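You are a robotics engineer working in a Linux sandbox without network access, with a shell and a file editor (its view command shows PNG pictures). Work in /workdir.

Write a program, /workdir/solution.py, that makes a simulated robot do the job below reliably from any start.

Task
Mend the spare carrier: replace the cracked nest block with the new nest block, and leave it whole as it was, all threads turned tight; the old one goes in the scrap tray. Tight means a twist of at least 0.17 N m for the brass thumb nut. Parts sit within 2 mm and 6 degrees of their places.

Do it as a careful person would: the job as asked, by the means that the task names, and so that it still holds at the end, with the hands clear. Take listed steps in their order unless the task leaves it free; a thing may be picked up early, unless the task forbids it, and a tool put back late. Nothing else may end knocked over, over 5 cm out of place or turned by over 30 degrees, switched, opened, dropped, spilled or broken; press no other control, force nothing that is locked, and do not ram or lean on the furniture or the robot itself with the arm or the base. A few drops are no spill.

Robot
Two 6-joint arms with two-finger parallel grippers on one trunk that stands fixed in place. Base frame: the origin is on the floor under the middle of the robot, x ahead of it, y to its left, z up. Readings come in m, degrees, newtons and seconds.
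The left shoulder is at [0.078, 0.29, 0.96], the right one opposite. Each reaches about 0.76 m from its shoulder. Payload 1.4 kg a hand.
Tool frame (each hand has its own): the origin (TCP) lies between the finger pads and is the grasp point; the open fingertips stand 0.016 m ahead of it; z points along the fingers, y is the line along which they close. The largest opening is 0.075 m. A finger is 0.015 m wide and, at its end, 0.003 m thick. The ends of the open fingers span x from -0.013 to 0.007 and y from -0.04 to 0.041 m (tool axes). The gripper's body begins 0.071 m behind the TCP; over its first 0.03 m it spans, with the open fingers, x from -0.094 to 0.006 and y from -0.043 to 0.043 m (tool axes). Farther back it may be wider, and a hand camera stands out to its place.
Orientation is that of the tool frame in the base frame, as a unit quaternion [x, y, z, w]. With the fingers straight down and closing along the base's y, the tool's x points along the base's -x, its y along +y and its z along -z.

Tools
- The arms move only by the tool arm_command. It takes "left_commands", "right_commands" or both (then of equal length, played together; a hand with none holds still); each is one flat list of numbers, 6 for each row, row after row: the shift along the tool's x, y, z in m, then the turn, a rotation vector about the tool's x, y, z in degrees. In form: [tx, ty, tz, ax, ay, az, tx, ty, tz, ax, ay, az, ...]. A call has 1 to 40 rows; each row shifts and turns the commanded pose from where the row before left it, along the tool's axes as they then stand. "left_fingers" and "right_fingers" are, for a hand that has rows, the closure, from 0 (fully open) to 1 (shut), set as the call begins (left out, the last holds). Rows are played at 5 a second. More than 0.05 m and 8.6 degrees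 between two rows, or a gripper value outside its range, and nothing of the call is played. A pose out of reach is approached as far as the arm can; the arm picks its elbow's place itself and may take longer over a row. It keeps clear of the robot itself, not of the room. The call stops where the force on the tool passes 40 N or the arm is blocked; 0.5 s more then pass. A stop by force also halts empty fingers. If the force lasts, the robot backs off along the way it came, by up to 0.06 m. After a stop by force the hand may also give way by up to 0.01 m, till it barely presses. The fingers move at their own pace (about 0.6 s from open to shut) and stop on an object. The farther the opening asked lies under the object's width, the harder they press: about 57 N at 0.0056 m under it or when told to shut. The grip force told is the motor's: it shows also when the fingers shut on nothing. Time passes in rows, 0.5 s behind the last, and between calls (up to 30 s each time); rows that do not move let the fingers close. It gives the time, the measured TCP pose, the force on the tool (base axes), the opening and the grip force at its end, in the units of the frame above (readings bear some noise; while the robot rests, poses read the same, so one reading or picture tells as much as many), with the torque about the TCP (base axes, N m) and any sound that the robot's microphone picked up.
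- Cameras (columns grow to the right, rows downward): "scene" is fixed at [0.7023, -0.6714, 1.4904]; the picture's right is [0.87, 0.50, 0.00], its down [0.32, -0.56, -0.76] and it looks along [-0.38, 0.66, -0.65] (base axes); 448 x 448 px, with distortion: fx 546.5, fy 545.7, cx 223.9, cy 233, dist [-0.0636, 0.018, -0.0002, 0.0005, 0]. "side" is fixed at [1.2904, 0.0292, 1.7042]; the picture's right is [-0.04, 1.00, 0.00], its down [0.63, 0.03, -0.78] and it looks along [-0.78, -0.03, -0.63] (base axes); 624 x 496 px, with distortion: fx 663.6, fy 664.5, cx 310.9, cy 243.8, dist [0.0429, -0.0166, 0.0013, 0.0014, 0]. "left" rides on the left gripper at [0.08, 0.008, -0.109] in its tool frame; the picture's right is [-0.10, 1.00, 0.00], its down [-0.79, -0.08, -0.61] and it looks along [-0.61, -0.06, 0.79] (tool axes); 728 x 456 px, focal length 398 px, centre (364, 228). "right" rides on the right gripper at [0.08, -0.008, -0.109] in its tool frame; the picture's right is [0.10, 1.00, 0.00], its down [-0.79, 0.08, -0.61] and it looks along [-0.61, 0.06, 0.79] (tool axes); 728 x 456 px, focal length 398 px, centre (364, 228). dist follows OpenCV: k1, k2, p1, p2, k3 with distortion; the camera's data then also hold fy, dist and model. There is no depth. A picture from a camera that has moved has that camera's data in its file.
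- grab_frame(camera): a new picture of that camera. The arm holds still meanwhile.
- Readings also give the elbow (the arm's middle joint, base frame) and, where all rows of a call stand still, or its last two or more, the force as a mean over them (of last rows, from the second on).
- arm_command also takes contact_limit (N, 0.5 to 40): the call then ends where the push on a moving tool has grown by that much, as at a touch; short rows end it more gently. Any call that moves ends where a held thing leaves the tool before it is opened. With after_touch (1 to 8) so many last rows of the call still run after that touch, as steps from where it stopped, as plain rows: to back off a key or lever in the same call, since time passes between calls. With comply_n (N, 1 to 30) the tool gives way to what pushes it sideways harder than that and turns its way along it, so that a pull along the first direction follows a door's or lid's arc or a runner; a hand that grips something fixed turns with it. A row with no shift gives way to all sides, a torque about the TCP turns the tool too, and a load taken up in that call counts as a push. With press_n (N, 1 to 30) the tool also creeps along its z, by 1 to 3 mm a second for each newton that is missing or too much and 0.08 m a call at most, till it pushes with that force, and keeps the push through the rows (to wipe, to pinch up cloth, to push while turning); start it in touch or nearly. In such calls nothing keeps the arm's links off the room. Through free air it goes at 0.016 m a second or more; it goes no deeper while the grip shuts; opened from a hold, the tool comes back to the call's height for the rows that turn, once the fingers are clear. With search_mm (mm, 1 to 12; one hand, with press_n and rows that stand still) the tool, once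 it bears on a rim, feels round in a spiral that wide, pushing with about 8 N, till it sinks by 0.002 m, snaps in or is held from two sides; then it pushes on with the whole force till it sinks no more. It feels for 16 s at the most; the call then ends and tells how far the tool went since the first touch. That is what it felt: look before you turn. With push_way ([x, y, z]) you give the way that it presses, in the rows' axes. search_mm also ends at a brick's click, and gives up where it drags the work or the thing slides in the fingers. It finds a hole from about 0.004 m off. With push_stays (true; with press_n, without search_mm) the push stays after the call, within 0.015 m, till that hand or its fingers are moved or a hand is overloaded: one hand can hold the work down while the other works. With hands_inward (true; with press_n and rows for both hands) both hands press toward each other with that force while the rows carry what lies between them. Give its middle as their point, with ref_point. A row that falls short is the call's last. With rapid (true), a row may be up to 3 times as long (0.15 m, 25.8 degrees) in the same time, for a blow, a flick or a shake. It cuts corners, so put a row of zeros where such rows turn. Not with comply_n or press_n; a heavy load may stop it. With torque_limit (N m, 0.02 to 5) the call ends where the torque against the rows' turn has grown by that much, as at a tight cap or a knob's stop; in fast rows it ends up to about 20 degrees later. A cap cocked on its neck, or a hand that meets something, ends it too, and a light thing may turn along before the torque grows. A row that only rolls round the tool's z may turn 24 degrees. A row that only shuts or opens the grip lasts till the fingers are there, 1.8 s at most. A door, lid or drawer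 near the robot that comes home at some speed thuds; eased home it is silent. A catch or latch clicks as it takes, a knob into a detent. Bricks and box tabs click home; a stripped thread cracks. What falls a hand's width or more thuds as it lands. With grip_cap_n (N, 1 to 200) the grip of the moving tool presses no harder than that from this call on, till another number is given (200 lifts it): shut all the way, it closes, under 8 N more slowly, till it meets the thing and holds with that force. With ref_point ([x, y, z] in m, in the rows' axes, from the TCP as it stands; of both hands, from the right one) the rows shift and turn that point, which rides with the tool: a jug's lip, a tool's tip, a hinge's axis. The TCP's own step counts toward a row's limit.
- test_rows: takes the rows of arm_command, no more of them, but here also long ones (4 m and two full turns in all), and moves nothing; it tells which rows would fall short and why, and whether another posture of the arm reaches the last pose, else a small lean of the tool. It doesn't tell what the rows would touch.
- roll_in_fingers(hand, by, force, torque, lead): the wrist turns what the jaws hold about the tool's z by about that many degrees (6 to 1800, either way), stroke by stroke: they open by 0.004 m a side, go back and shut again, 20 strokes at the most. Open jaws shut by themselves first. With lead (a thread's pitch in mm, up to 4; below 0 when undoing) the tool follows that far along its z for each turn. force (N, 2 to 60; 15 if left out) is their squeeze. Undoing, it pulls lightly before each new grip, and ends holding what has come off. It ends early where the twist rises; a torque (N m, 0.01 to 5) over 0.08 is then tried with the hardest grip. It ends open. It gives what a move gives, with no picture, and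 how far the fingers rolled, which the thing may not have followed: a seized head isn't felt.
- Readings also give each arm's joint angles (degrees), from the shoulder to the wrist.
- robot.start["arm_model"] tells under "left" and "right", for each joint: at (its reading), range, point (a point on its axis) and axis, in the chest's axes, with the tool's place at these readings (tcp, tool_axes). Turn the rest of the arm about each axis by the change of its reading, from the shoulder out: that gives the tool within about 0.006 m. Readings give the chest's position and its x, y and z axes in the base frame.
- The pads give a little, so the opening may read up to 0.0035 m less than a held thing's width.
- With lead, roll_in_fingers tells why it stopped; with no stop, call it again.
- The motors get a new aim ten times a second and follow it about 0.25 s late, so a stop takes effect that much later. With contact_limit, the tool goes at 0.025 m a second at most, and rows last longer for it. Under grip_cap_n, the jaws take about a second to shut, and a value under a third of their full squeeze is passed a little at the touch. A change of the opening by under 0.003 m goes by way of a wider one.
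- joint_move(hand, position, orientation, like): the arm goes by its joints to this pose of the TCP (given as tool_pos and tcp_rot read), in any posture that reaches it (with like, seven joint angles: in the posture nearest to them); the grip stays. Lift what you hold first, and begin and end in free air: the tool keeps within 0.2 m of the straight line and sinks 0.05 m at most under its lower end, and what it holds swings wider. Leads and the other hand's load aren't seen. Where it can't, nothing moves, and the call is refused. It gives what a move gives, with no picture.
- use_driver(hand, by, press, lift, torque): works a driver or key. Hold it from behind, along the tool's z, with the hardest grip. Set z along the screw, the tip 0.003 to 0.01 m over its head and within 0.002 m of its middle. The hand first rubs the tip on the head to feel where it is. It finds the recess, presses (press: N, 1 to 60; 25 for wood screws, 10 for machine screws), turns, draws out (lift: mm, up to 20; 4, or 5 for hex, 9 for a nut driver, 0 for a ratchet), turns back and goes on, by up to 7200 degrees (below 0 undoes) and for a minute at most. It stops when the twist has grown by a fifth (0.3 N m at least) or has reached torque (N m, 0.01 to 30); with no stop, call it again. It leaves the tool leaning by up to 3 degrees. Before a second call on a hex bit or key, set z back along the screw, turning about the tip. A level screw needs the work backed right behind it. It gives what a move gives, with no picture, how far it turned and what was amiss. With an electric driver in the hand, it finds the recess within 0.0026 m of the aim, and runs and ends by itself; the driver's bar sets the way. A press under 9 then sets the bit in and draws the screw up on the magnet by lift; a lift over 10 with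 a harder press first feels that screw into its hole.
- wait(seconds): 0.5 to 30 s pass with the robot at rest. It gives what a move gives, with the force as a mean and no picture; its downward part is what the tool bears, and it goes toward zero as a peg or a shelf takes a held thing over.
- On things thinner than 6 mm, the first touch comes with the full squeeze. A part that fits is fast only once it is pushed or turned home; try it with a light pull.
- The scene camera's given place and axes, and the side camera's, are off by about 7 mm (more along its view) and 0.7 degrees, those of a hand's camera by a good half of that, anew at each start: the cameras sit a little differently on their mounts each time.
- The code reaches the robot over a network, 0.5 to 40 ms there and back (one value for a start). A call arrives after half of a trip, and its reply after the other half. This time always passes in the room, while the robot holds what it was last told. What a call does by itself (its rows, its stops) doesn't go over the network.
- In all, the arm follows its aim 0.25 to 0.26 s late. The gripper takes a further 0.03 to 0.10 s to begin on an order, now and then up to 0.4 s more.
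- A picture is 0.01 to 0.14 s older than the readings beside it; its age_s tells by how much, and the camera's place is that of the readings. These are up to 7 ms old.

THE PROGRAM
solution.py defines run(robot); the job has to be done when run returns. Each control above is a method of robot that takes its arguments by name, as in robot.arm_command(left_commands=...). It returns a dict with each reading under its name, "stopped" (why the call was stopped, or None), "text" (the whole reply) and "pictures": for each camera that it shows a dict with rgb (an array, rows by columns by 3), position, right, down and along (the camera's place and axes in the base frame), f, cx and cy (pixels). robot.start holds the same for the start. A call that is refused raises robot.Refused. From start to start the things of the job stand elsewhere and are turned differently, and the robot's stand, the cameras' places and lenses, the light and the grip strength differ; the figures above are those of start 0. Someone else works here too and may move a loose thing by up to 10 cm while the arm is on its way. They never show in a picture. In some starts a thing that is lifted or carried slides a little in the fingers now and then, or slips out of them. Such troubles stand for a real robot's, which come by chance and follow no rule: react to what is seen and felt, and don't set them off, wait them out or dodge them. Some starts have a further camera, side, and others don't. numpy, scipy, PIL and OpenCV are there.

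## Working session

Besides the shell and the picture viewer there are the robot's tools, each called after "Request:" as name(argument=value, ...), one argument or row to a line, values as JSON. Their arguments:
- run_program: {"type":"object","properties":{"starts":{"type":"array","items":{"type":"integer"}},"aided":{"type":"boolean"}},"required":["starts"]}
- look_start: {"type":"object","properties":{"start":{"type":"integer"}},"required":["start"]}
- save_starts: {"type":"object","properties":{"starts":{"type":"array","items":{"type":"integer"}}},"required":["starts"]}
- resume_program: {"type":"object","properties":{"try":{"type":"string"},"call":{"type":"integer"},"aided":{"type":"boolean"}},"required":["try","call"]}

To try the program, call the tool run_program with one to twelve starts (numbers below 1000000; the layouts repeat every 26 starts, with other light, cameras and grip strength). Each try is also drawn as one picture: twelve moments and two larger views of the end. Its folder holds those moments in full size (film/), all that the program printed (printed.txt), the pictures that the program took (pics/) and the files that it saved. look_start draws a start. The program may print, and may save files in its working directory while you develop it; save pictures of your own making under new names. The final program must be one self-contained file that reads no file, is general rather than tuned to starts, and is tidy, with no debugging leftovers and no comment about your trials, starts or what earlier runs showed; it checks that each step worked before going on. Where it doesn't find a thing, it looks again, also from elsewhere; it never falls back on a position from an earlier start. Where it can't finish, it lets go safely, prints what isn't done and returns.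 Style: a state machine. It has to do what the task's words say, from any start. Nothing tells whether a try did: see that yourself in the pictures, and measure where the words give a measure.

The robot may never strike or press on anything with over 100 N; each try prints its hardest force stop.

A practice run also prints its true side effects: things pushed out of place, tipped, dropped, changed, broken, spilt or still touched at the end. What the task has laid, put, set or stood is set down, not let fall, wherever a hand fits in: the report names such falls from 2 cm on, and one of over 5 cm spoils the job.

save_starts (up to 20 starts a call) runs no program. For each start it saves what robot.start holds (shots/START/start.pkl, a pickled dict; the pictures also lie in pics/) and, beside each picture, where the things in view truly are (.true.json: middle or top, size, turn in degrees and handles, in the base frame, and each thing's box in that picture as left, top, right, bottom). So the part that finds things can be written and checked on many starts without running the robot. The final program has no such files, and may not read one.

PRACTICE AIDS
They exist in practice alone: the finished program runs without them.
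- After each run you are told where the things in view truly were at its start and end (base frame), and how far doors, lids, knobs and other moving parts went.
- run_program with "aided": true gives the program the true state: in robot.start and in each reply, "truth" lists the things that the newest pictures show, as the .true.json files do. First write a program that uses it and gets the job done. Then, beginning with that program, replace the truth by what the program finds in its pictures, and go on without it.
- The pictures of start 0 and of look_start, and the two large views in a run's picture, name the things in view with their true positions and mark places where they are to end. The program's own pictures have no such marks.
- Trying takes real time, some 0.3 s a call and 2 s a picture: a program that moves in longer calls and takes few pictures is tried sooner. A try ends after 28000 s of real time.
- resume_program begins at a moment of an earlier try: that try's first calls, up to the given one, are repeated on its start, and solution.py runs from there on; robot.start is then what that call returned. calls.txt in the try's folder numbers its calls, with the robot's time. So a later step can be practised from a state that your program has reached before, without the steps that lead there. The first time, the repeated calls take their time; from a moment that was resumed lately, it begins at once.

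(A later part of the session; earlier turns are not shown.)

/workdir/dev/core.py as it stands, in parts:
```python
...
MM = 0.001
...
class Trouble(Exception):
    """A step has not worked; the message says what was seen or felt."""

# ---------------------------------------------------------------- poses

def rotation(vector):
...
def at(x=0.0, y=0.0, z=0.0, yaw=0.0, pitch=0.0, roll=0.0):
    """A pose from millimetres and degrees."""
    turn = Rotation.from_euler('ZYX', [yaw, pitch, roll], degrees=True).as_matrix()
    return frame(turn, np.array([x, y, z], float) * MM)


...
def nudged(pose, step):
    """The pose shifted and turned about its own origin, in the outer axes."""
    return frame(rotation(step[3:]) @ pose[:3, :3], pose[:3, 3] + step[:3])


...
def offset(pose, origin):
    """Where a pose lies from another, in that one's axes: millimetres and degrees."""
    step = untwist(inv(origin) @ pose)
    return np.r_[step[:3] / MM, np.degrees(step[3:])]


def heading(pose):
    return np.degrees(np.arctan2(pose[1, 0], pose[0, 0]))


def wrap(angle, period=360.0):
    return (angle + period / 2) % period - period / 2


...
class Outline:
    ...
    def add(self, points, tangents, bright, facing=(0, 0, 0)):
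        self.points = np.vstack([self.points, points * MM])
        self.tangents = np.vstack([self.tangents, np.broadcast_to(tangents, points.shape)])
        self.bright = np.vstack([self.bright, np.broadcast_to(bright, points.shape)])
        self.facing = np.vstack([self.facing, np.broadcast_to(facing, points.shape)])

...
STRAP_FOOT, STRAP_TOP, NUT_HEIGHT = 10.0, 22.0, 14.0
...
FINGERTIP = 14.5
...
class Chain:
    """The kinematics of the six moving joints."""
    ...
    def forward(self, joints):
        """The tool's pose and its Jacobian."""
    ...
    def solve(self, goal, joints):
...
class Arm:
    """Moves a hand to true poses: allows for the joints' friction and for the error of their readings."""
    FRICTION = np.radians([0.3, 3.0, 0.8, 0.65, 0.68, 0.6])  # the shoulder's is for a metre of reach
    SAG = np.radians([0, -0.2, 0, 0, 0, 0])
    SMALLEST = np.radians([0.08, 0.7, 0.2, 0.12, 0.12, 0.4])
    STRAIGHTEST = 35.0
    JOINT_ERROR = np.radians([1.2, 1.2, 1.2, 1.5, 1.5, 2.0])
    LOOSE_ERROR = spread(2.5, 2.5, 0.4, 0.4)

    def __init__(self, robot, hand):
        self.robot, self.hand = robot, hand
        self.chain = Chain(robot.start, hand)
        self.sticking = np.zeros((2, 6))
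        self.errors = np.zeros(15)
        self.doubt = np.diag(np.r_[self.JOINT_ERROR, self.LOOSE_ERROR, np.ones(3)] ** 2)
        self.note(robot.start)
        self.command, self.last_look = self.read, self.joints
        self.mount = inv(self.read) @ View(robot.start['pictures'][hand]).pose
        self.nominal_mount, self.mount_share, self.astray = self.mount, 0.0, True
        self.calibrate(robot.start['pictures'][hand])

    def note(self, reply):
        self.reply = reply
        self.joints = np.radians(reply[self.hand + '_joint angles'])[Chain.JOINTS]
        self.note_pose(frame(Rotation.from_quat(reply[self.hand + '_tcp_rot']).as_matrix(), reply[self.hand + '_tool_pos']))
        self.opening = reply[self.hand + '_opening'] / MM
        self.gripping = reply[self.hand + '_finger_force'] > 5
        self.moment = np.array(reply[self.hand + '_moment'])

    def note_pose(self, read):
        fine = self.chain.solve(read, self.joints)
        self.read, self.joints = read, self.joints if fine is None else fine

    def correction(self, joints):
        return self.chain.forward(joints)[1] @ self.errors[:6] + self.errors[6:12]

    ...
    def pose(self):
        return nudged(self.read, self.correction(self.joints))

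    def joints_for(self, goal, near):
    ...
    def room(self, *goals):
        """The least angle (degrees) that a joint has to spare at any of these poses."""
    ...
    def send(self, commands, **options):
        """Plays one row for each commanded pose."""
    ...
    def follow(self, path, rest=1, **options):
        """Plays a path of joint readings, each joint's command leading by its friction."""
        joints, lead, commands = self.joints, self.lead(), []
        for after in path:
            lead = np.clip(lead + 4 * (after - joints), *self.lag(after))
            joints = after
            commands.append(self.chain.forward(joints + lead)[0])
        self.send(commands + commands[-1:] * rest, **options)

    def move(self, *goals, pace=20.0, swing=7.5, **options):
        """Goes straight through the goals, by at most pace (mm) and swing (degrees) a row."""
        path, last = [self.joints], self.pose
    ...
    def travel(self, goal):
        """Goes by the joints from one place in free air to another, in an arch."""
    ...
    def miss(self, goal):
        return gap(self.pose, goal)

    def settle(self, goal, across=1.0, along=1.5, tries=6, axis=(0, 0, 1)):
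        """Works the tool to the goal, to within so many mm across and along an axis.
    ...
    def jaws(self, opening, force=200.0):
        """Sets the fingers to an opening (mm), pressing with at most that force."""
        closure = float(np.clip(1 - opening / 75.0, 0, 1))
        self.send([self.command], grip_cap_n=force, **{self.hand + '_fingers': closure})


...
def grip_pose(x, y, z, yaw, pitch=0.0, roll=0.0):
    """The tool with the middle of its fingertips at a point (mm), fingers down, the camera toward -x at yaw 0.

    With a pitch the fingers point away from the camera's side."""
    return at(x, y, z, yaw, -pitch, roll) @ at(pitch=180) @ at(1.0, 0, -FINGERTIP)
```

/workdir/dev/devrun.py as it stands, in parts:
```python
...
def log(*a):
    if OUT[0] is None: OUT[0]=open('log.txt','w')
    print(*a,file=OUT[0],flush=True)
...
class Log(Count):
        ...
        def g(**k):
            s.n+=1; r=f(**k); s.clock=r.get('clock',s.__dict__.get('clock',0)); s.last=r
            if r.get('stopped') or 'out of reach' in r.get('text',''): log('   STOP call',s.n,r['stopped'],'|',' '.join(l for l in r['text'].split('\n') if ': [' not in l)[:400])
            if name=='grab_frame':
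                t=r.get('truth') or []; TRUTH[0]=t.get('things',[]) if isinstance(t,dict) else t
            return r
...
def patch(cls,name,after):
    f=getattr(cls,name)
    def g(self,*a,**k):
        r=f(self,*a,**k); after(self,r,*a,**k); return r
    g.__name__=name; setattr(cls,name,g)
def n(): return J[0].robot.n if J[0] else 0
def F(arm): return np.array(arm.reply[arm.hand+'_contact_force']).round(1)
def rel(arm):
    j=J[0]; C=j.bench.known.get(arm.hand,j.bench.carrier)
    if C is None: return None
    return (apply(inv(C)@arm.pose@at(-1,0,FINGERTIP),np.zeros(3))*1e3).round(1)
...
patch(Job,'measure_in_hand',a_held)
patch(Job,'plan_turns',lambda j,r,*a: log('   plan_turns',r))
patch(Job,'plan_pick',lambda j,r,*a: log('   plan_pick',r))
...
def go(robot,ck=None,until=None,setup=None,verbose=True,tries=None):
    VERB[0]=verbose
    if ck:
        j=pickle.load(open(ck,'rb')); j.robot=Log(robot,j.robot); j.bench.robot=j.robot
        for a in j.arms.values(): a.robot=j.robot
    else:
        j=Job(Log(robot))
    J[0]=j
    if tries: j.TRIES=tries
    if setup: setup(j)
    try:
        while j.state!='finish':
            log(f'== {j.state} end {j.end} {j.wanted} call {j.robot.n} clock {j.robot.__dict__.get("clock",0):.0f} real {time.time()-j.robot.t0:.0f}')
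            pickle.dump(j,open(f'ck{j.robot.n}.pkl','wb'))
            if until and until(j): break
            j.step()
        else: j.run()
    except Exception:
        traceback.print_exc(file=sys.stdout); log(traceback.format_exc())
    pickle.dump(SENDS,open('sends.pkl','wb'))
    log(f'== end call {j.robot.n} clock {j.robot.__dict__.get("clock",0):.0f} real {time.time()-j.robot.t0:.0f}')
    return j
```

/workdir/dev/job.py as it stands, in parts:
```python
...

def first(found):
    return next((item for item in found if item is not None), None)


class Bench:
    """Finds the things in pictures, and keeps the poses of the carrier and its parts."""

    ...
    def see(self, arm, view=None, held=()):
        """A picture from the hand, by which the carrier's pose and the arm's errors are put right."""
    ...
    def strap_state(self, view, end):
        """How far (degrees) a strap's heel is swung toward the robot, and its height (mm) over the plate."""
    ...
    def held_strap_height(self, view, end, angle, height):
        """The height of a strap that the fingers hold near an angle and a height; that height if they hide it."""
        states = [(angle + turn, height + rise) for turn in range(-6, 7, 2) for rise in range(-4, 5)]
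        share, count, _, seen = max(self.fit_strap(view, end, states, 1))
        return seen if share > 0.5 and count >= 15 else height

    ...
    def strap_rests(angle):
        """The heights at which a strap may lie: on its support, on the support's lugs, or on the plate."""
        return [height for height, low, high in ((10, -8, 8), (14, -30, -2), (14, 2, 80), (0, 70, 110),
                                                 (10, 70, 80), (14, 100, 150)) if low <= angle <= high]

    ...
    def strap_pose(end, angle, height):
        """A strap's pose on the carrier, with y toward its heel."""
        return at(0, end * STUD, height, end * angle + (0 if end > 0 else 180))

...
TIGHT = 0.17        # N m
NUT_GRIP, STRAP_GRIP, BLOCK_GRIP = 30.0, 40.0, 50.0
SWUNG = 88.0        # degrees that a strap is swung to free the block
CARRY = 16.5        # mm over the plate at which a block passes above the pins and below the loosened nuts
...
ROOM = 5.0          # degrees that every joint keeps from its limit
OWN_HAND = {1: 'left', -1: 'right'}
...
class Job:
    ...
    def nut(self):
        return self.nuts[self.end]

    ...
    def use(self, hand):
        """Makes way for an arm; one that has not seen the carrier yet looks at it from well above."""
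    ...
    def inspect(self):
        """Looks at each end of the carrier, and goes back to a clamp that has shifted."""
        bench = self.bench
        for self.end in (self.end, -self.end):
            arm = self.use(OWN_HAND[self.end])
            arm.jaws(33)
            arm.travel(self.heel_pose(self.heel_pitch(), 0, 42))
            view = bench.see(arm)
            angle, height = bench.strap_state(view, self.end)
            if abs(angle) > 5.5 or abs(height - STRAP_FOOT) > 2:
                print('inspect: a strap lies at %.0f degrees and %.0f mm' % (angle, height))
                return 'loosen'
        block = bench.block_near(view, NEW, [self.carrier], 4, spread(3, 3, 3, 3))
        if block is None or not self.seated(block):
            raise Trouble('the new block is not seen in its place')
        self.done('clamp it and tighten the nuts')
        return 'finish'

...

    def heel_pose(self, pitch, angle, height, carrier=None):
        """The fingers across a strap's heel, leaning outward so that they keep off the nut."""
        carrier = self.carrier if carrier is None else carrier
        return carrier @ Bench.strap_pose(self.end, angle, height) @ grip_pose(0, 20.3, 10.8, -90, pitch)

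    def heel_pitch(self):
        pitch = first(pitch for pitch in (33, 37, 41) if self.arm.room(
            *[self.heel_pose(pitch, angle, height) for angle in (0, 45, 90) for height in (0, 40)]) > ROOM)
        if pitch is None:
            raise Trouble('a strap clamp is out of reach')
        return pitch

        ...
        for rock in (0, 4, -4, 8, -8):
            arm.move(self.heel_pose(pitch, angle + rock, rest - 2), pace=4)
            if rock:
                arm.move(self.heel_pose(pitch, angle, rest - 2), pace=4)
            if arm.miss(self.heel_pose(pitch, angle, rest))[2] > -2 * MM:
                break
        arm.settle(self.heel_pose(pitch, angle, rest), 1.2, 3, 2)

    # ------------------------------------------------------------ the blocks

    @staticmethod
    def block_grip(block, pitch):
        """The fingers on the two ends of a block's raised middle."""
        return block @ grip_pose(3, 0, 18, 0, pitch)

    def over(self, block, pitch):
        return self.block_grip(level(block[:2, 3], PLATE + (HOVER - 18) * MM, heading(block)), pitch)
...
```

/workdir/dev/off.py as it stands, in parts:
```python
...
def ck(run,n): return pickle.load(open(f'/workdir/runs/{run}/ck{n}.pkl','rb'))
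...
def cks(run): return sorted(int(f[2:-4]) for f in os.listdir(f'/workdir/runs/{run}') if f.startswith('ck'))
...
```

```bash
cd /workdir && cp dev/core.py dev/core_v2.py && cp dev/job.py dev/job_v2.py && python3 - <<'E'
s=open('dev/core.py').read()
def rep(a,b,n=1):
    global s
    assert s.count(a)==n,(a,s.count(a)); s=s.replace(a,b)
rep("""    FRICTION = np.radians([0.3, 3.0, 0.8, 0.65, 0.68, 0.6])  # the shoulder's is for a metre of reach
""","""    FRICTION = np.radians([0.46, 3.0, 0.8, 0.65, 0.68, 0.6])  # the shoulder's is for a metre of reach
    PLAY = np.radians([0.16, 0, 0, 0, 0, 0])
""")
rep("""        self.sticking = np.zeros((2, 6))
""","""        self.joints, self.sticking = np.zeros(6), np.zeros((2, 6))
""")
rep("""        self.joints = np.radians(reply[self.hand + '_joint angles'])[Chain.JOINTS]
        self.note_pose(""","""        self.note_pose(""")
rep("""        fine = self.chain.solve(read, self.joints)
        self.read, self.joints = read, self.joints if fine is None else fine
""","""        rough = np.radians(self.reply[self.hand + '_joint angles'])[Chain.JOINTS]
        self.read, self.motors = read, first((self.chain.solve(read, rough), rough))
        self.come_from(self.joints)

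    def come_from(self, joints):
        \"\"\"Within its play, a joint stays behind its motor on the side that it came from.\"\"\"
        self.joints = np.clip(joints, self.motors - self.PLAY, self.motors + self.PLAY)
""")
rep("""        return nudged(self.read, self.correction(self.joints))
""","""        return nudged(self.chain.forward(self.joints)[0], self.correction(self.joints))
""")
rep("""        self.send(commands + commands[-1:] * rest, **options)
""","""        self.send(commands + commands[-1:] * rest, **options)
        if len(path) > 4:
            self.come_from(path[-4])
""")
rep("""# ---------------------------------------------------------------- poses
""","""def first(found):
    return next((item for item in found if item is not None), None)


# ---------------------------------------------------------------- poses
""")
open('dev/core.py','w').write(s)

s=open('dev/job.py').read()
rep("""def first(found):
    return next((item for item in found if item is not None), None)


""","")
a=s.index("    def heel_pose(self"); b=s.index("    # ------------------------------------------------------------ the blocks")
s=s[:a]+'''    def heel_pose(self, grasp, angle, height):
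        """The fingers across a strap's heel, leaning outward so that they keep off the nut."""
        strap = self.carrier @ Bench.strap_pose(self.end, angle, height)
        return strap @ grip_pose(0, grasp.out, grasp.up, -90, grasp.pitch)

    def plan_heel(self):
        for pitch in (38, 42, 34):
            grasp = SimpleNamespace(pitch=pitch, out=17.2, up=12.6)
            if self.arm.room(*[self.heel_pose(grasp, angle, z) for angle in (0, 45, 90) for z in (0, 40)]) > ROOM:
                return grasp
        raise Trouble('a strap clamp is out of reach')

    def swing(self, goal, rest):
        """Takes a strap by its heel, lifts it against the nut, swings it to an angle and lays it down."""
        bench, end = self.bench, self.end
        arm = self.use(OWN_HAND[end])
        grasp = self.plan_heel()
        bench.unsure.add(('strap', end))
        arm.jaws(33)
        angle = wrap(end * heading(bench.parts['strap', end][1]) - 60, 180) + 60
        for _ in range(3):
            arm.travel(self.heel_pose(grasp, angle, 40))
            view, before = bench.see(arm), angle
            angle, height = bench.strap_state(view, end)
            if abs(angle - before) < 15:
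                break
        if not self.lies(angle, height, goal, rest):
            top = STRAP_FOOT + self.nut.rise
            self.take_heel(grasp, angle, min(bench.strap_rests(angle) or [height], key=lambda z: abs(z - height)))
            self.turn_heel(grasp, angle, goal, self.lift_heel(grasp, angle, top))
            self.lay_heel(grasp, goal, rest, top)
            arm.jaws(33)
            arm.move(self.heel_pose(grasp, goal, rest + 10) @ at(z=-8), self.heel_pose(grasp, goal, 40), pace=8)
            angle, height = bench.strap_state(bench.see(arm), end)
        if not self.lies(angle, height, goal, rest):
            raise Trouble('the strap lies at %.0f degrees and %.0f mm, not at %.0f and %.0f' % (angle, height, goal, rest))

    @staticmethod
    def lies(angle, height, goal, rest):
        return abs(angle - goal) < (4.2 if rest else 7) and abs(height - rest) < 2

    def take_heel(self, grasp, angle, height):
        """Grips a strap: above the support's lugs, or on the plate as deep as the lug beside it allows."""
        arm, low = self.arm, height < 5
        if low:
            grasp.out, grasp.up = 20.5, 10.8
        for short in (16, 6):
            near = self.heel_pose(grasp, angle, height) @ at(z=-short)
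            arm.move(near, pace=8)
            arm.settle(near, 1.8, 1.5, 4, near[:3, 2])
            self.bench.see(arm)
        grip = self.heel_pose(grasp, angle, height)
        if low:
            arm.move(grip, grip @ at(z=4), pace=3)
            arm.move(arm.pose)
        else:
            arm.move(grip, pace=3)
            arm.settle(grip, 2.0, 0.9, 5)
        if arm.miss(grip)[:3] @ grip[:3, 2] > (4.5 if low else 2.5) * MM:
            raise Trouble('the fingers do not get down beside the strap')
        arm.jaws(0, STRAP_GRIP)
        self.check_heel()
        self.bench.see(arm)
        grasp.out, grasp.up = offset(arm.pose @ at(-1, 0, FINGERTIP), self.carrier @ Bench.strap_pose(self.end, angle, height))[1:3]

    def check_heel(self):
        if not 16.5 < self.arm.opening < 21:
            raise Trouble('the fingers are %.0f mm apart, not on the strap' % self.arm.opening)

    def heel_height(self, grasp, angle):
        """The held strap's height over the plate, going by the hand."""
        return -self.arm.miss(self.heel_pose(grasp, angle, 0))[2] / MM

    def lift_heel(self, grasp, angle, top):
        """Draws the strap up against the nut; gives the height to aim at for keeping it there."""
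        for pull in (7, 11, 15):
            self.arm.move(self.heel_pose(grasp, angle, top + pull), pace=4)
            self.check_heel()
            view = self.bench.see(self.arm)
            if self.bench.held_strap_height(view, self.end, angle, min(top, self.heel_height(grasp, angle))) > top - 1.2:
                return top + pull
        raise Trouble('the strap does not rise to the nut')

    def turn_heel(self, grasp, angle, goal, height):
        """Swings the lifted strap; where its heel first passes a lug, a picture shows if it has caught."""
        lug = 16 if goal > angle else 66
        for stop in (lug, goal) if min(angle, goal) + 5 < lug < max(angle, goal) - 5 else (goal,):
            before = heading(self.carrier)
            turn = np.linspace(angle, stop, int(abs(stop - angle) / 7) + 2)[1:]
            self.arm.move(*[self.heel_pose(grasp, step, height) for step in turn])
            self.check_heel()
            self.bench.see(self.arm)
            if abs(wrap(heading(self.carrier) - before)) > 5:
                raise Trouble('the carrier turns with the strap')
            angle = stop

    def lay_heel(self, grasp, angle, rest, top):
        """Lowers the strap into its support, rocking it where it stays on a lug; or else
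        toward the plate, as far as the fingers have room to open."""
        arm = self.arm
        arm.settle(self.heel_pose(grasp, angle, top - 0.5), 1.2, 2.5, 3)
        if not rest:
            arm.move(self.heel_pose(grasp, angle, 4), pace=4)
            arm.settle(self.heel_pose(grasp, angle, 4), 2, 2.5, 3)
            return
        for rock in (0, 4, -4, 8, -8):
            arm.move(self.heel_pose(grasp, angle + rock, rest - 3), pace=4)
            if rock:
                arm.move(self.heel_pose(grasp, angle, rest - 3), pace=4)
            if self.heel_height(grasp, angle) < rest + 2:
                break
        arm.settle(self.heel_pose(grasp, angle, rest), 1.2, 3, 2)

'''+s[b:]
rep("arm.travel(self.heel_pose(self.heel_pitch(), 0, 42))","arm.travel(self.heel_pose(self.plan_heel(), 0, 40))")
rep("NUT_GRIP, STRAP_GRIP, BLOCK_GRIP = 30.0, 40.0, 50.0","NUT_GRIP, STRAP_GRIP, BLOCK_GRIP = 30.0, 55.0, 50.0")
rep("SWUNG = 88.0 ","SWUNG = 89.0 ")
open('dev/job.py','w').write(s)

s=open('dev/devrun.py').read()
rep("        for a in j.arms.values(): a.robot=j.robot\n","        for a in j.arms.values(): a.robot=j.robot; a.motors=getattr(a,'motors',a.joints)\n")
rep("patch(Job,'plan_turns'","patch(Job,'take_heel',lambda j,r,g,*a: log(f'   [{n()}] took heel',g.pitch,round(g.out,1),round(g.up,1)))\npatch(Job,'lay_heel',lambda j,r,g,a,*x: log(f'   [{n()}] laid heel at',round(j.heel_height(g,a),1),rel(j.arm),F(j.arm)))\npatch(Job,'plan_turns'")
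open('dev/devrun.py','w').write(s)
E
cat > solution.py <<'E'
import sys; sys.path.append('/workdir/dev')
from devrun import *
def run(robot):
    go(robot,ck='/workdir/runs/022_start5/ck321.pkl',tries=4)
E
python3 - <<'E'
import sys; sys.path.append('/workdir/dev')
from off import *
for s in (2,5,9,22,24,25):
    R=f'022_start{s}'; j=ck(R,cks(R)[-1]); print(s,cks(R))
    for a in j.arms.values(): a.motors=a.joints
    for j.end in (1,-1):
        j.arm=j.arms[OWN_HAND[j.end]]
        print('  ',j.end,[ (p,round(j.arm.room(*[j.heel_pose(SimpleNamespace(pitch=p,out=17.2,up=12.6),a,z) for a in (0,45,90) for z in (0,40)]),1)) for p in (34,38,42)])
E
```

```text
2 [0, 6, 81, 104, 204, 223, 258, 274, 283, 300, 336]
   1 [(34, np.float64(20.8)), (38, np.float64(21.7)), (42, np.float64(22.3))]
   -1 [(34, np.float64(2.2)), (38, np.float64(11.3)), (42, np.float64(18.4))]
5 [0, 5, 102, 132, 202, 233, 246, 255, 276, 321, 340, 357, 372, 390]
   1 [(34, np.float64(45.0)), (38, np.float64(49.5)), (42, np.float64(51.5))]
   -1 [(34, np.float64(41.2)), (38, np.float64(39.9)), (42, np.float64(37.3))]
9 [0, 5, 67, 93, 107, 121, 138]
   1 [(34, np.float64(40.7)), (38, np.float64(43.6)), (42, np.float64(46.6))]
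   -1 [(34, np.float64(44.1)), (38, np.float64(47.3)), (42, np.float64(49.7))]
22 [0, 6, 68, 91, 188, 209, 239, 257, 266, 287, 329]
   1 [(34, np.float64(28.2)), (38, np.float64(28.9)), (42, np.float64(27.4))]
   -1 [(34, np.float64(28.9)), (38, np.float64(34.2)), (42, np.float64(39.0))]
24 [0, 5, 64, 92, 174, 206, 223, 232, 254, 301]
   1 [(34, np.float64(39.8)), (38, np.float64(38.9)), (42, np.float64(37.8))]
   -1 [(34, np.float64(39.0)), (38, np.float64(43.2)), (42, np.float64(47.0))]
25 [0, 5, 63, 93, 152, 177, 190, 199, 215, 267]
   1 [(34, np.float64(38.2)), (38, np.float64(33.9)), (42, np.float64(29.6))]
   -1 [(34, np.float64(52.2)), (38, np.float64(51.9)), (42, np.float64(47.2))]
```

```bash
cd /workdir && python3 - <<'E'
s=open('dev/job.py').read()
a=s.index("    def plan_heel(self)"); b=s.index("    def swing(self, goal")
s=s[:a]+'''    def plan_heel(self):
        for least in (15, ROOM):
            for pitch in (38, 42, 34):
                grasp = SimpleNamespace(pitch=pitch, out=17.2, up=12.6)
                if self.arm.room(*[self.heel_pose(grasp, angle, z) for angle in (0, 45, 90) for z in (0, 40)]) > least:
                    return grasp
        raise Trouble('a strap clamp is out of reach')

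'''+s[b:]
open('dev/job.py','w').write(s)
E
python3 -c "import sys; sys.path.append('dev'); import devrun"
```

```text
(no output)
```

Request:
resume_program(
  try="022_start5",
  call=321,
  aided=true,
)

```text
start 5: the program ran to its end; ended at 640 s after 158 calls; force stops 0; side effects: none; picture: runs/023_start5/film.png
truly, at the start (base frame, m): new nest block middle [0.512, 0.151, 0.814], turned 78.0 degrees; strap clamp middle [0.418, -0.038, 0.838], turned -90.0 degrees; strap clamp middle [0.418, -0.142, 0.838], turned -90.0 degrees; brass thumb nut middle [0.418, -0.038, 0.851], turned -90.0 degrees; brass thumb nut middle [0.418, -0.142, 0.851], turned -90.0 degrees; cracked nest block middle [0.418, -0.09, 0.836], turned -90.0 degrees; scrap tray top [0.418, -0.3, 0.804], turned -90.0 degrees; spare carrier middle [0.418, -0.09, 0.828], turned -90.0 degrees; spare part tray middle [0.418, 0.115, 0.804], turned -90.0 degrees; scrap tray middle [0.418, -0.3, 0.816], turned -90.0 degrees; timer dial middle [0.594, -0.18, 0.859], turned to -60.0 degrees (shut -60.0, open 60.0); start button middle [0.592, -0.275, 0.853], slid to -0.0 (shut 0.0, open 0.003); emergency stop button middle [0.61, 0.128, 0.881], slid to 0.0 (shut 0.0, open 0.007); feed button middle [0.594, 0.195, 0.855], slid to -0.0 (shut 0.0, open 0.003); return button middle [0.594, 0.248, 0.855], slid to -0.0 (shut 0.0, open 0.003); red reject box middle [0.634, -0.075, 0.817], turned -93.0 degrees
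truly, at the end (base frame, m): new nest block middle [0.451, -0.063, 0.836], turned 169.0 degrees; strap clamp middle [0.4, -0.052, 0.838], turned -8.0 degrees; strap clamp middle [0.501, -0.074, 0.828], turned -102.0 degrees; brass thumb nut middle [0.4, -0.053, 0.851], turned -37.0 degrees; brass thumb nut middle [0.502, -0.073, 0.856], turned -11.0 degrees; cracked nest block middle [0.412, -0.303, 0.818], turned -90.0 degrees; scrap tray top [0.418, -0.3, 0.804], turned -90.0 degrees; scrap tray middle [0.418, -0.3, 0.816], turned -90.0 degrees; trim dial middle [0.6, 0.432, 0.849], turned to 0.0 degrees (shut -90.0, open 90.0); store button middle [0.592, 0.378, 0.843], slid to -0.0 (shut 0.0, open 0.003); test button middle [0.592, 0.345, 0.843], slid to -0.0 (shut 0.0, open 0.003); start button middle [0.592, -0.275, 0.853], slid to -0.0 (shut 0.0, open 0.003); sensor module middle [0.62, 0.523, 0.819], turned -89.0 degrees
truly, parts that move: timer dial turns from -60 (shut) to 60 (open) degrees: -60 at the start, -60 to -60 on the way, -60 at the end; start button slides from 0 (shut) to 3 (open) mm: -0 at the start, -0 to -0 on the way, -0 at the end; emergency stop button slides from 0 (shut) to 7 (open) mm: 0 at the start, 0 to 0 on the way, 0 at the end; feed button slides from 0 (shut) to 3 (open) mm: -0 at the start, -0 to -0 on the way, -0 at the end; return button slides from 0 (shut) to 3 (open) mm: -0 at the start, -0 to -0 on the way, -0 at the end; trim dial turns from -90 (shut) to 90 (open) degrees: 0 at the start, 0 to 0 on the way, 0 at the end; store button slides from 0 (shut) to 3 (open) mm: -0 at the start, -0 to -0 on the way, -0 at the end; test button slides from 0 (shut) to 3 (open) mm: -0 at the start, -0 to -0 on the way, -0 at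 the end
tighten: the fingers shut to 37 mm, not on the nut
tighten: the left arm stopped short: out of reach
swing_in: a strap clamp is out of reach
swing_in: a strap clamp is out of reach
swing_in: a strap clamp is out of reach
swing_in: a strap clamp is out of reach
Not done: clamp it and tighten the nuts.
```

```bash
cd /workdir; cut -c1-190 runs/023_start5/log.txt | head -150
```

```text
== swing_in end 1 yellow call 321 clock 0 real 0
   [324] see left C [413.8 -88.6] -2.9 tip [-17.8  54.3  54.8] op 33.3 TRUE [0.413, -0.092, 0.828] -92.0 tilt 0
   [324] strap 1 [88.   0.5] TRUE 88 z 0 tilt 0
   [326] settle miss [ 0.7 -1.  -0.1  0.1  0.2  0.3] F [ 1.5 -1.7  0.7]
   [327] see left C [413.8 -88.7] -2.8 tip [-30.1  54.2  23.6] op 33.3 TRUE [0.413, -0.092, 0.828] -92.0 tilt 0
   [332] settle miss [ 3.2 -4.6  4.2  0.  -0.1 -0. ] F [ 1.2 -2.9  0.4]
   [333] see left C [413.9 -88.4] -2.8 tip [-27.1  56.5  10.8] op 33.3 TRUE [0.413, -0.092, 0.828] -92.0 tilt 0
   [336] jaws 0 -> 18.9 tip [-23.2  53.1  10.7] F [-5.1  3.7  1.9]
   [337] see left C [413.8 -88.6] -2.8 tip [-22.9  53.6  10.7] op 18.9 TRUE [0.413, -0.092, 0.828] -92.0 tilt 0
   [337] took heel 38 22.9 10.7
   [339] see left C [413.5 -88.5] -2.8 tip [-23.2  53.7  26. ] op 18.9 TRUE [0.413, -0.092, 0.828] -92.0 tilt 0
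   [339] heldstrap 1 seen 15.0 expected 15.3 top 15.3 TRUE 87 z 15 tilt 0
   [341] see left C [413.5 -88.7] -2.9 tip [-20.9  62.1  26. ] op 18.9 TRUE [0.413, -0.092, 0.828] -92.0 tilt 0
   [343] see left C [412.4 -88.9] -2.7 tip [ 0.8 74.2 25.6] op 18.9 TRUE [0.412, -0.091, 0.828] -92.0 tilt 0
   [344] settle miss [-0.   0.7 -0.8  0.6  0.4  0.7] F [ 7.  -5.3 -2. ]
   [345] settle miss [-0.5  0.3  1.   0.2  0.2  0.4] F [ 2.3 -0.8  4.9]
   [345] laid heel at 9.0 [ 0.5 74.6 19.7] [ 2.3 -0.8  4.9]
   [348] see left C [412.  -89.1] -2.7 tip [-2.  78.4 51.4] op 33.0 TRUE [0.412, -0.091, 0.828] -92.0 tilt 0
   [348] strap 1 [-0.9  9.7] TRUE -1 z 10 tilt 0
== tighten end 1 yellow call 348 clock 448 real 39
   plan_turns ('left', 10, -125.0, 40.0)
   [351] see left C [412.5 -88.4] -2.7 tip [-7.4 50.2 52.9] op 39.0 TRUE [0.412, -0.091, 0.828] -92.0 tilt 0
   [353] see left C [412.3 -88.5] -2.7 tip [ 0.7 51.1 55.2] op 39.0 TRUE [0.412, -0.091, 0.828] -92.0 tilt 0
   [355] see left C [411.7 -88.5] -2.8 tip [-1.8 54.2 54. ] op 39.0 TRUE [0.412, -0.091, 0.828] -92.0 tilt 0
   [355] nut 1 seen 5.17 count 5.32 TRUE 5.26
   [357] settle miss [ 0.4  0.2  2.8 -0.  -0.2 -0.1] F [-4.6  4.3 -3. ]
   [362] settle miss [ 2.6 -2.3  5.  -0.5 -0.6 -0. ] F [ 3.9 -3.9 -1.9]
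   [363] jaws 0 -> 23.0 tip [-0.9 52.6 28.8] F [-6.1  4.3 -1.7]
   [366] see left C [410.7 -89.2] -2.9 tip [-2.8 53.  31.4] op 39.0 TRUE [0.412, -0.091, 0.828] -92.0 tilt 0
   [366] nut 1 seen 5.15 count 4.85 TRUE 4.79
   [371] settle miss [-0.5  0.5 -0.5  0.3  0.1  0.1] F [-5.4  5.  -2.3]
   [372] jaws 0 -> 23.0 tip [ 0.6 51.8 33.4] F [ 0.1  0.2 -0.4]
   [375] see left C [410.7 -89.2] -2.9 tip [-0.3 52.6 32.8] op 39.0 TRUE [0.412, -0.091, 0.828] -92.0 tilt 0
   [375] nut 1 seen 4.71 count 4.42 TRUE 4.34
   [377] settle miss [ 0.8 -2.  -0.1 -0.3 -0.  -0.1] F [-7.2  5.4 -2.1]
   [378] jaws 0 -> 23.0 tip [ 0.7 52.2 33.4] F [-1.6  0.7  0.7]
   [381] see left C [410.7 -89.4] -2.9 tip [-1.6 54.3 34.4] op 39.0 TRUE [0.412, -0.091, 0.828] -92.0 tilt 0
   [381] nut 1 seen 4.23 count 4.00 TRUE 3.88
   [383] settle miss [ 1.2 -1.7 -1.6 -0.2 -0.  -0.1] F [-5.9  7.  -1.6]
   [384] jaws 0 -> 23.0 tip [-0.3 52.  33.8] F [ 2.1 -1.2  3. ]
   [387] see left C [410.7 -89.3] -2.9 tip [ 0.1 52.2 32.8] op 39.0 TRUE [0.412, -0.091, 0.828] -92.0 tilt 0
   [387] nut 1 seen 3.76 count 3.56 TRUE 3.42
   [388] settle miss [ 0.9 -1.8  0.9 -0.3  0.   1.2] F [-6.5  5.2 -0.4]
   [389] jaws 0 -> 23.0 tip [ 0.5 53.  31.9] F [-5.2  3.5  0.1]
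   [392] see left C [410.6 -89.3] -2.9 tip [-1.5 54.4 32.3] op 39.0 TRUE [0.412, -0.091, 0.828] -91.0 tilt 0
   [392] nut 1 seen 3.33 count 3.13 TRUE 2.96
   [393] settle miss [-0.2 -1.3  0.2  0.1 -0.   1.1] F [-4.2  4.4  0.5]
   [394] jaws 0 -> 23.0 tip [ 1.8 53.5 30.8] F [-0.6  0.2 -0.1]
   [397] see left C [410.6 -89.2] -2.9 tip [-1.2 52.3 30.1] op 39.0 TRUE [0.412, -0.091, 0.828] -91.0 tilt 0
   [397] nut 1 seen 2.88 count 2.70 TRUE 1.51
   [400] settle miss [-1.4  0.9  1.7  0.5  0.5  0. ] F [ 1.8 -1.2  0. ]
   [401] jaws 0 -> 23.0 tip [ 0.  52.1 28.9] F [ 2.5 -2.1  0. ]
   [404] see left C [410.5 -89.2] -2.9 tip [-2.5 53.5 27.7] op 39.0 TRUE [0.412, -0.091, 0.828] -91.0 tilt 0
   [404] nut 1 seen 2.42 count 2.26 TRUE 2.05
   [409] settle miss [ 1.6 -1.3  2.6  0.1 -0.3  0. ] F [ 0.2 -0.8  0.7]
   [410] jaws 0 -> 23.0 tip [-0.3 51.8 27.8] F [ 1.  -1.  -0.1]
   [413] see left C [410.5 -89.2] -2.9 tip [-2.6 54.3 28.7] op 38.7 TRUE [0.412, -0.091, 0.828] -91.0 tilt 0
   [413] nut 1 seen 2.07 count 1.82 TRUE 1.59
   [418] settle miss [12.4  6.6  6.4  1.2 -2.3  4.8] F [-11.    4.6  -2.2]
   [419] jaws 0 -> 36.8 tip [-12.6  43.7  23.6] F [-8.9  2.6 -3. ]
!! tighten: the fingers shut to 37 mm, not on the nut
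== tighten end 1 yellow call 421 clock 546 real 172
   plan_turns ('left', 10, -120.0, 40.0)
   [424] see left C [451.  -62.7] 77.3 tip [17.3 42.3 52.4] op 39.0 TRUE [0.451, -0.063, 0.828] -11.0 tilt 0
   [426] see left C [450.7 -62.6] 77.4 tip [ 2.2 57.  51.4] op 39.0 TRUE [0.451, -0.063, 0.828] -11.0 tilt 0
   STOP call 427 None | clock: 558.9 left_opening: 0.039 left_finger_force: 0.1 left hand out of reach, approached as far as the arm can: row 3 (row 3: joint 6 at its end (1 is at the should
!! tighten: the left arm stopped short: out of reach
== tighten end 1 yellow call 430 clock 564 real 192
   plan_turns ('right', 10, -130.0, 45.0)
   [433] see right C [457.4 -58.8] 78.6 tip [ 9.3 -1.4 92.8] op 74.9 TRUE [0.451, -0.063, 0.828] -11.0 tilt 0
   plan_turns ('right', 10, -130.0, 45.0)
   [436] see right C [455.8 -58. ] 78.7 tip [-2.5 50.1 52.4] op 39.0 TRUE [0.451, -0.063, 0.828] -11.0 tilt 0
   [438] see right C [455.9 -57.4] 78.8 tip [-0.8 54.5 48.5] op 39.0 TRUE [0.451, -0.063, 0.828] -11.0 tilt 0
   [440] see right C [455.7 -56.7] 78.9 tip [ 0.5 51.4 55. ] op 39.0 TRUE [0.451, -0.063, 0.828] -11.0 tilt 0
   [440] nut 1 seen 1.49 count 1.85 TRUE 1.59
   [441] settle miss [ 0.5  1.4 -1.8 -0.2  0.4 -0.2] F [1.7 1.3 2.8]
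   [442] settle miss [-0.7 -1.4  0.9 -0.4  0.4 -0.2] F [ 0.9 -0.2  2.8]
   [443] jaws 0 -> 22.7 tip [ 0.4 53.8 26.4] F [3.  1.  4.5]
   [446] see right C [455.2 -57.3] 78.8 tip [-0.1 49.4 33.3] op 38.7 TRUE [0.451, -0.063, 0.828] -11.0 tilt 0
   [446] nut 1 seen 1.32 count 1.33 TRUE 1.11
   [448] settle miss [-0.2  1.8  0.6  0.1  0.3 -0.2] F [3.1 1.3 1.9]
   [449] jaws 0 -> 23.0 tip [-0.8 50.1 26.5] F [2.1 0.  1.8]
   [452] see right C [455.2 -57.3] 78.8 tip [-2.4 51.3 27.7] op 39.0 TRUE [0.451, -0.063, 0.828] -11.0 tilt 0
   [452] nut 1 seen 0.91 count 0.84 TRUE 0.62
   [453] settle miss [-0.4 -0.6 -1.7 -0.1 -0.   1. ] F [-4.1 -3.8 -1.6]
   [454] jaws 0 -> 23.0 tip [ 1.  52.3 30.5] F [-3.8 -3.4 -0.7]
   [457] see right C [455.2 -57.3] 78.8 tip [-3.6 50.9 29.6] op 39.0 TRUE [0.451, -0.063, 0.828] -11.0 tilt 0
   [457] nut 1 seen 0.35 count 0.36 TRUE 0.14
   [458] settle miss [ 1.9  0.4  0.7  0.1 -0.4  1. ] F [-0.8 -1.   2. ]
   [459] roll -9 hold False Mz 0.090 F [-1.8 -1.4  1. ]
   [460] roll -20 hold False Mz 0.100 F [3.1 3.  1.6]
   [461] roll -31 hold False Mz 0.090 F [-5.2 -4.3 -0.6]
   [462] roll -42 hold False Mz 0.070 F [-2.8 -1.3 -1.2]
   [463] roll -54 hold False Mz 0.060 F [-3.7 -1.1 -1.3]
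   [464] roll -65 hold False Mz 0.070 F [ 2.6  1.6 -0.1]
   [465] roll -76 hold False Mz 0.050 F [ 0.   0.  -0.7]
   [466] roll -88 hold False Mz 0.010 F [-3.1 -1.7 -1.6]
   [467] settle miss [ 1.6  0.4 -0.  -0.  -0.5  1. ] F [-4.7 -3.8 -0.8]
   [468] jaws 0 -> 22.7 tip [-0.9 52.4 28.4] F [-2.2 -2.8  0.2]
   [469] roll -9 hold True Mz 0.090 F [-2.1 -1.6  1.3]
   [470] roll -20 hold True Mz 0.110 F [1.7 2.5 2.1]
   [471] roll -31 hold True Mz 0.130 F [5.1 4.2 2.2]
   [472] roll -42 hold True Mz 0.130 F [3.9 5.5 2.6]
   [473] roll -54 hold True Mz 0.200 F [2.4 3.5 2.3]
   [474] roll -65 hold True Mz 0.300 F [3.5 3.4 1.8]
   [475] roll -76 hold True Mz 0.450 F [1.6 2.1 0.7]
   [477] see right C [455.4 -56.9] 78.8 tip [-3.1 52.  27. ] op 38.7 TRUE [0.451, -0.063, 0.828] -11.0 tilt 0
   [477] nut 1 seen -0.54 count 0.14 TRUE -0.07
== swing_in end -1 yellow call 478 clock 636 real 294
!! swing_in: a strap clamp is out of reach
== swing_in end -1 yellow call 478 clock 636 real 294
!! swing_in: a strap clamp is out of reach
== swing_in end -1 yellow call 478 clock 636 real 294
!! swing_in: a strap clamp is out of reach
== swing_in end -1 yellow call 478 clock 636 real 294
!! swing_in: a strap clamp is out of reach
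== swing_in end -1 yellow call 478 clock 636 real 294
!! Not done: clamp it and tighten the nuts.
== end call 479 clock 640 real 297
```

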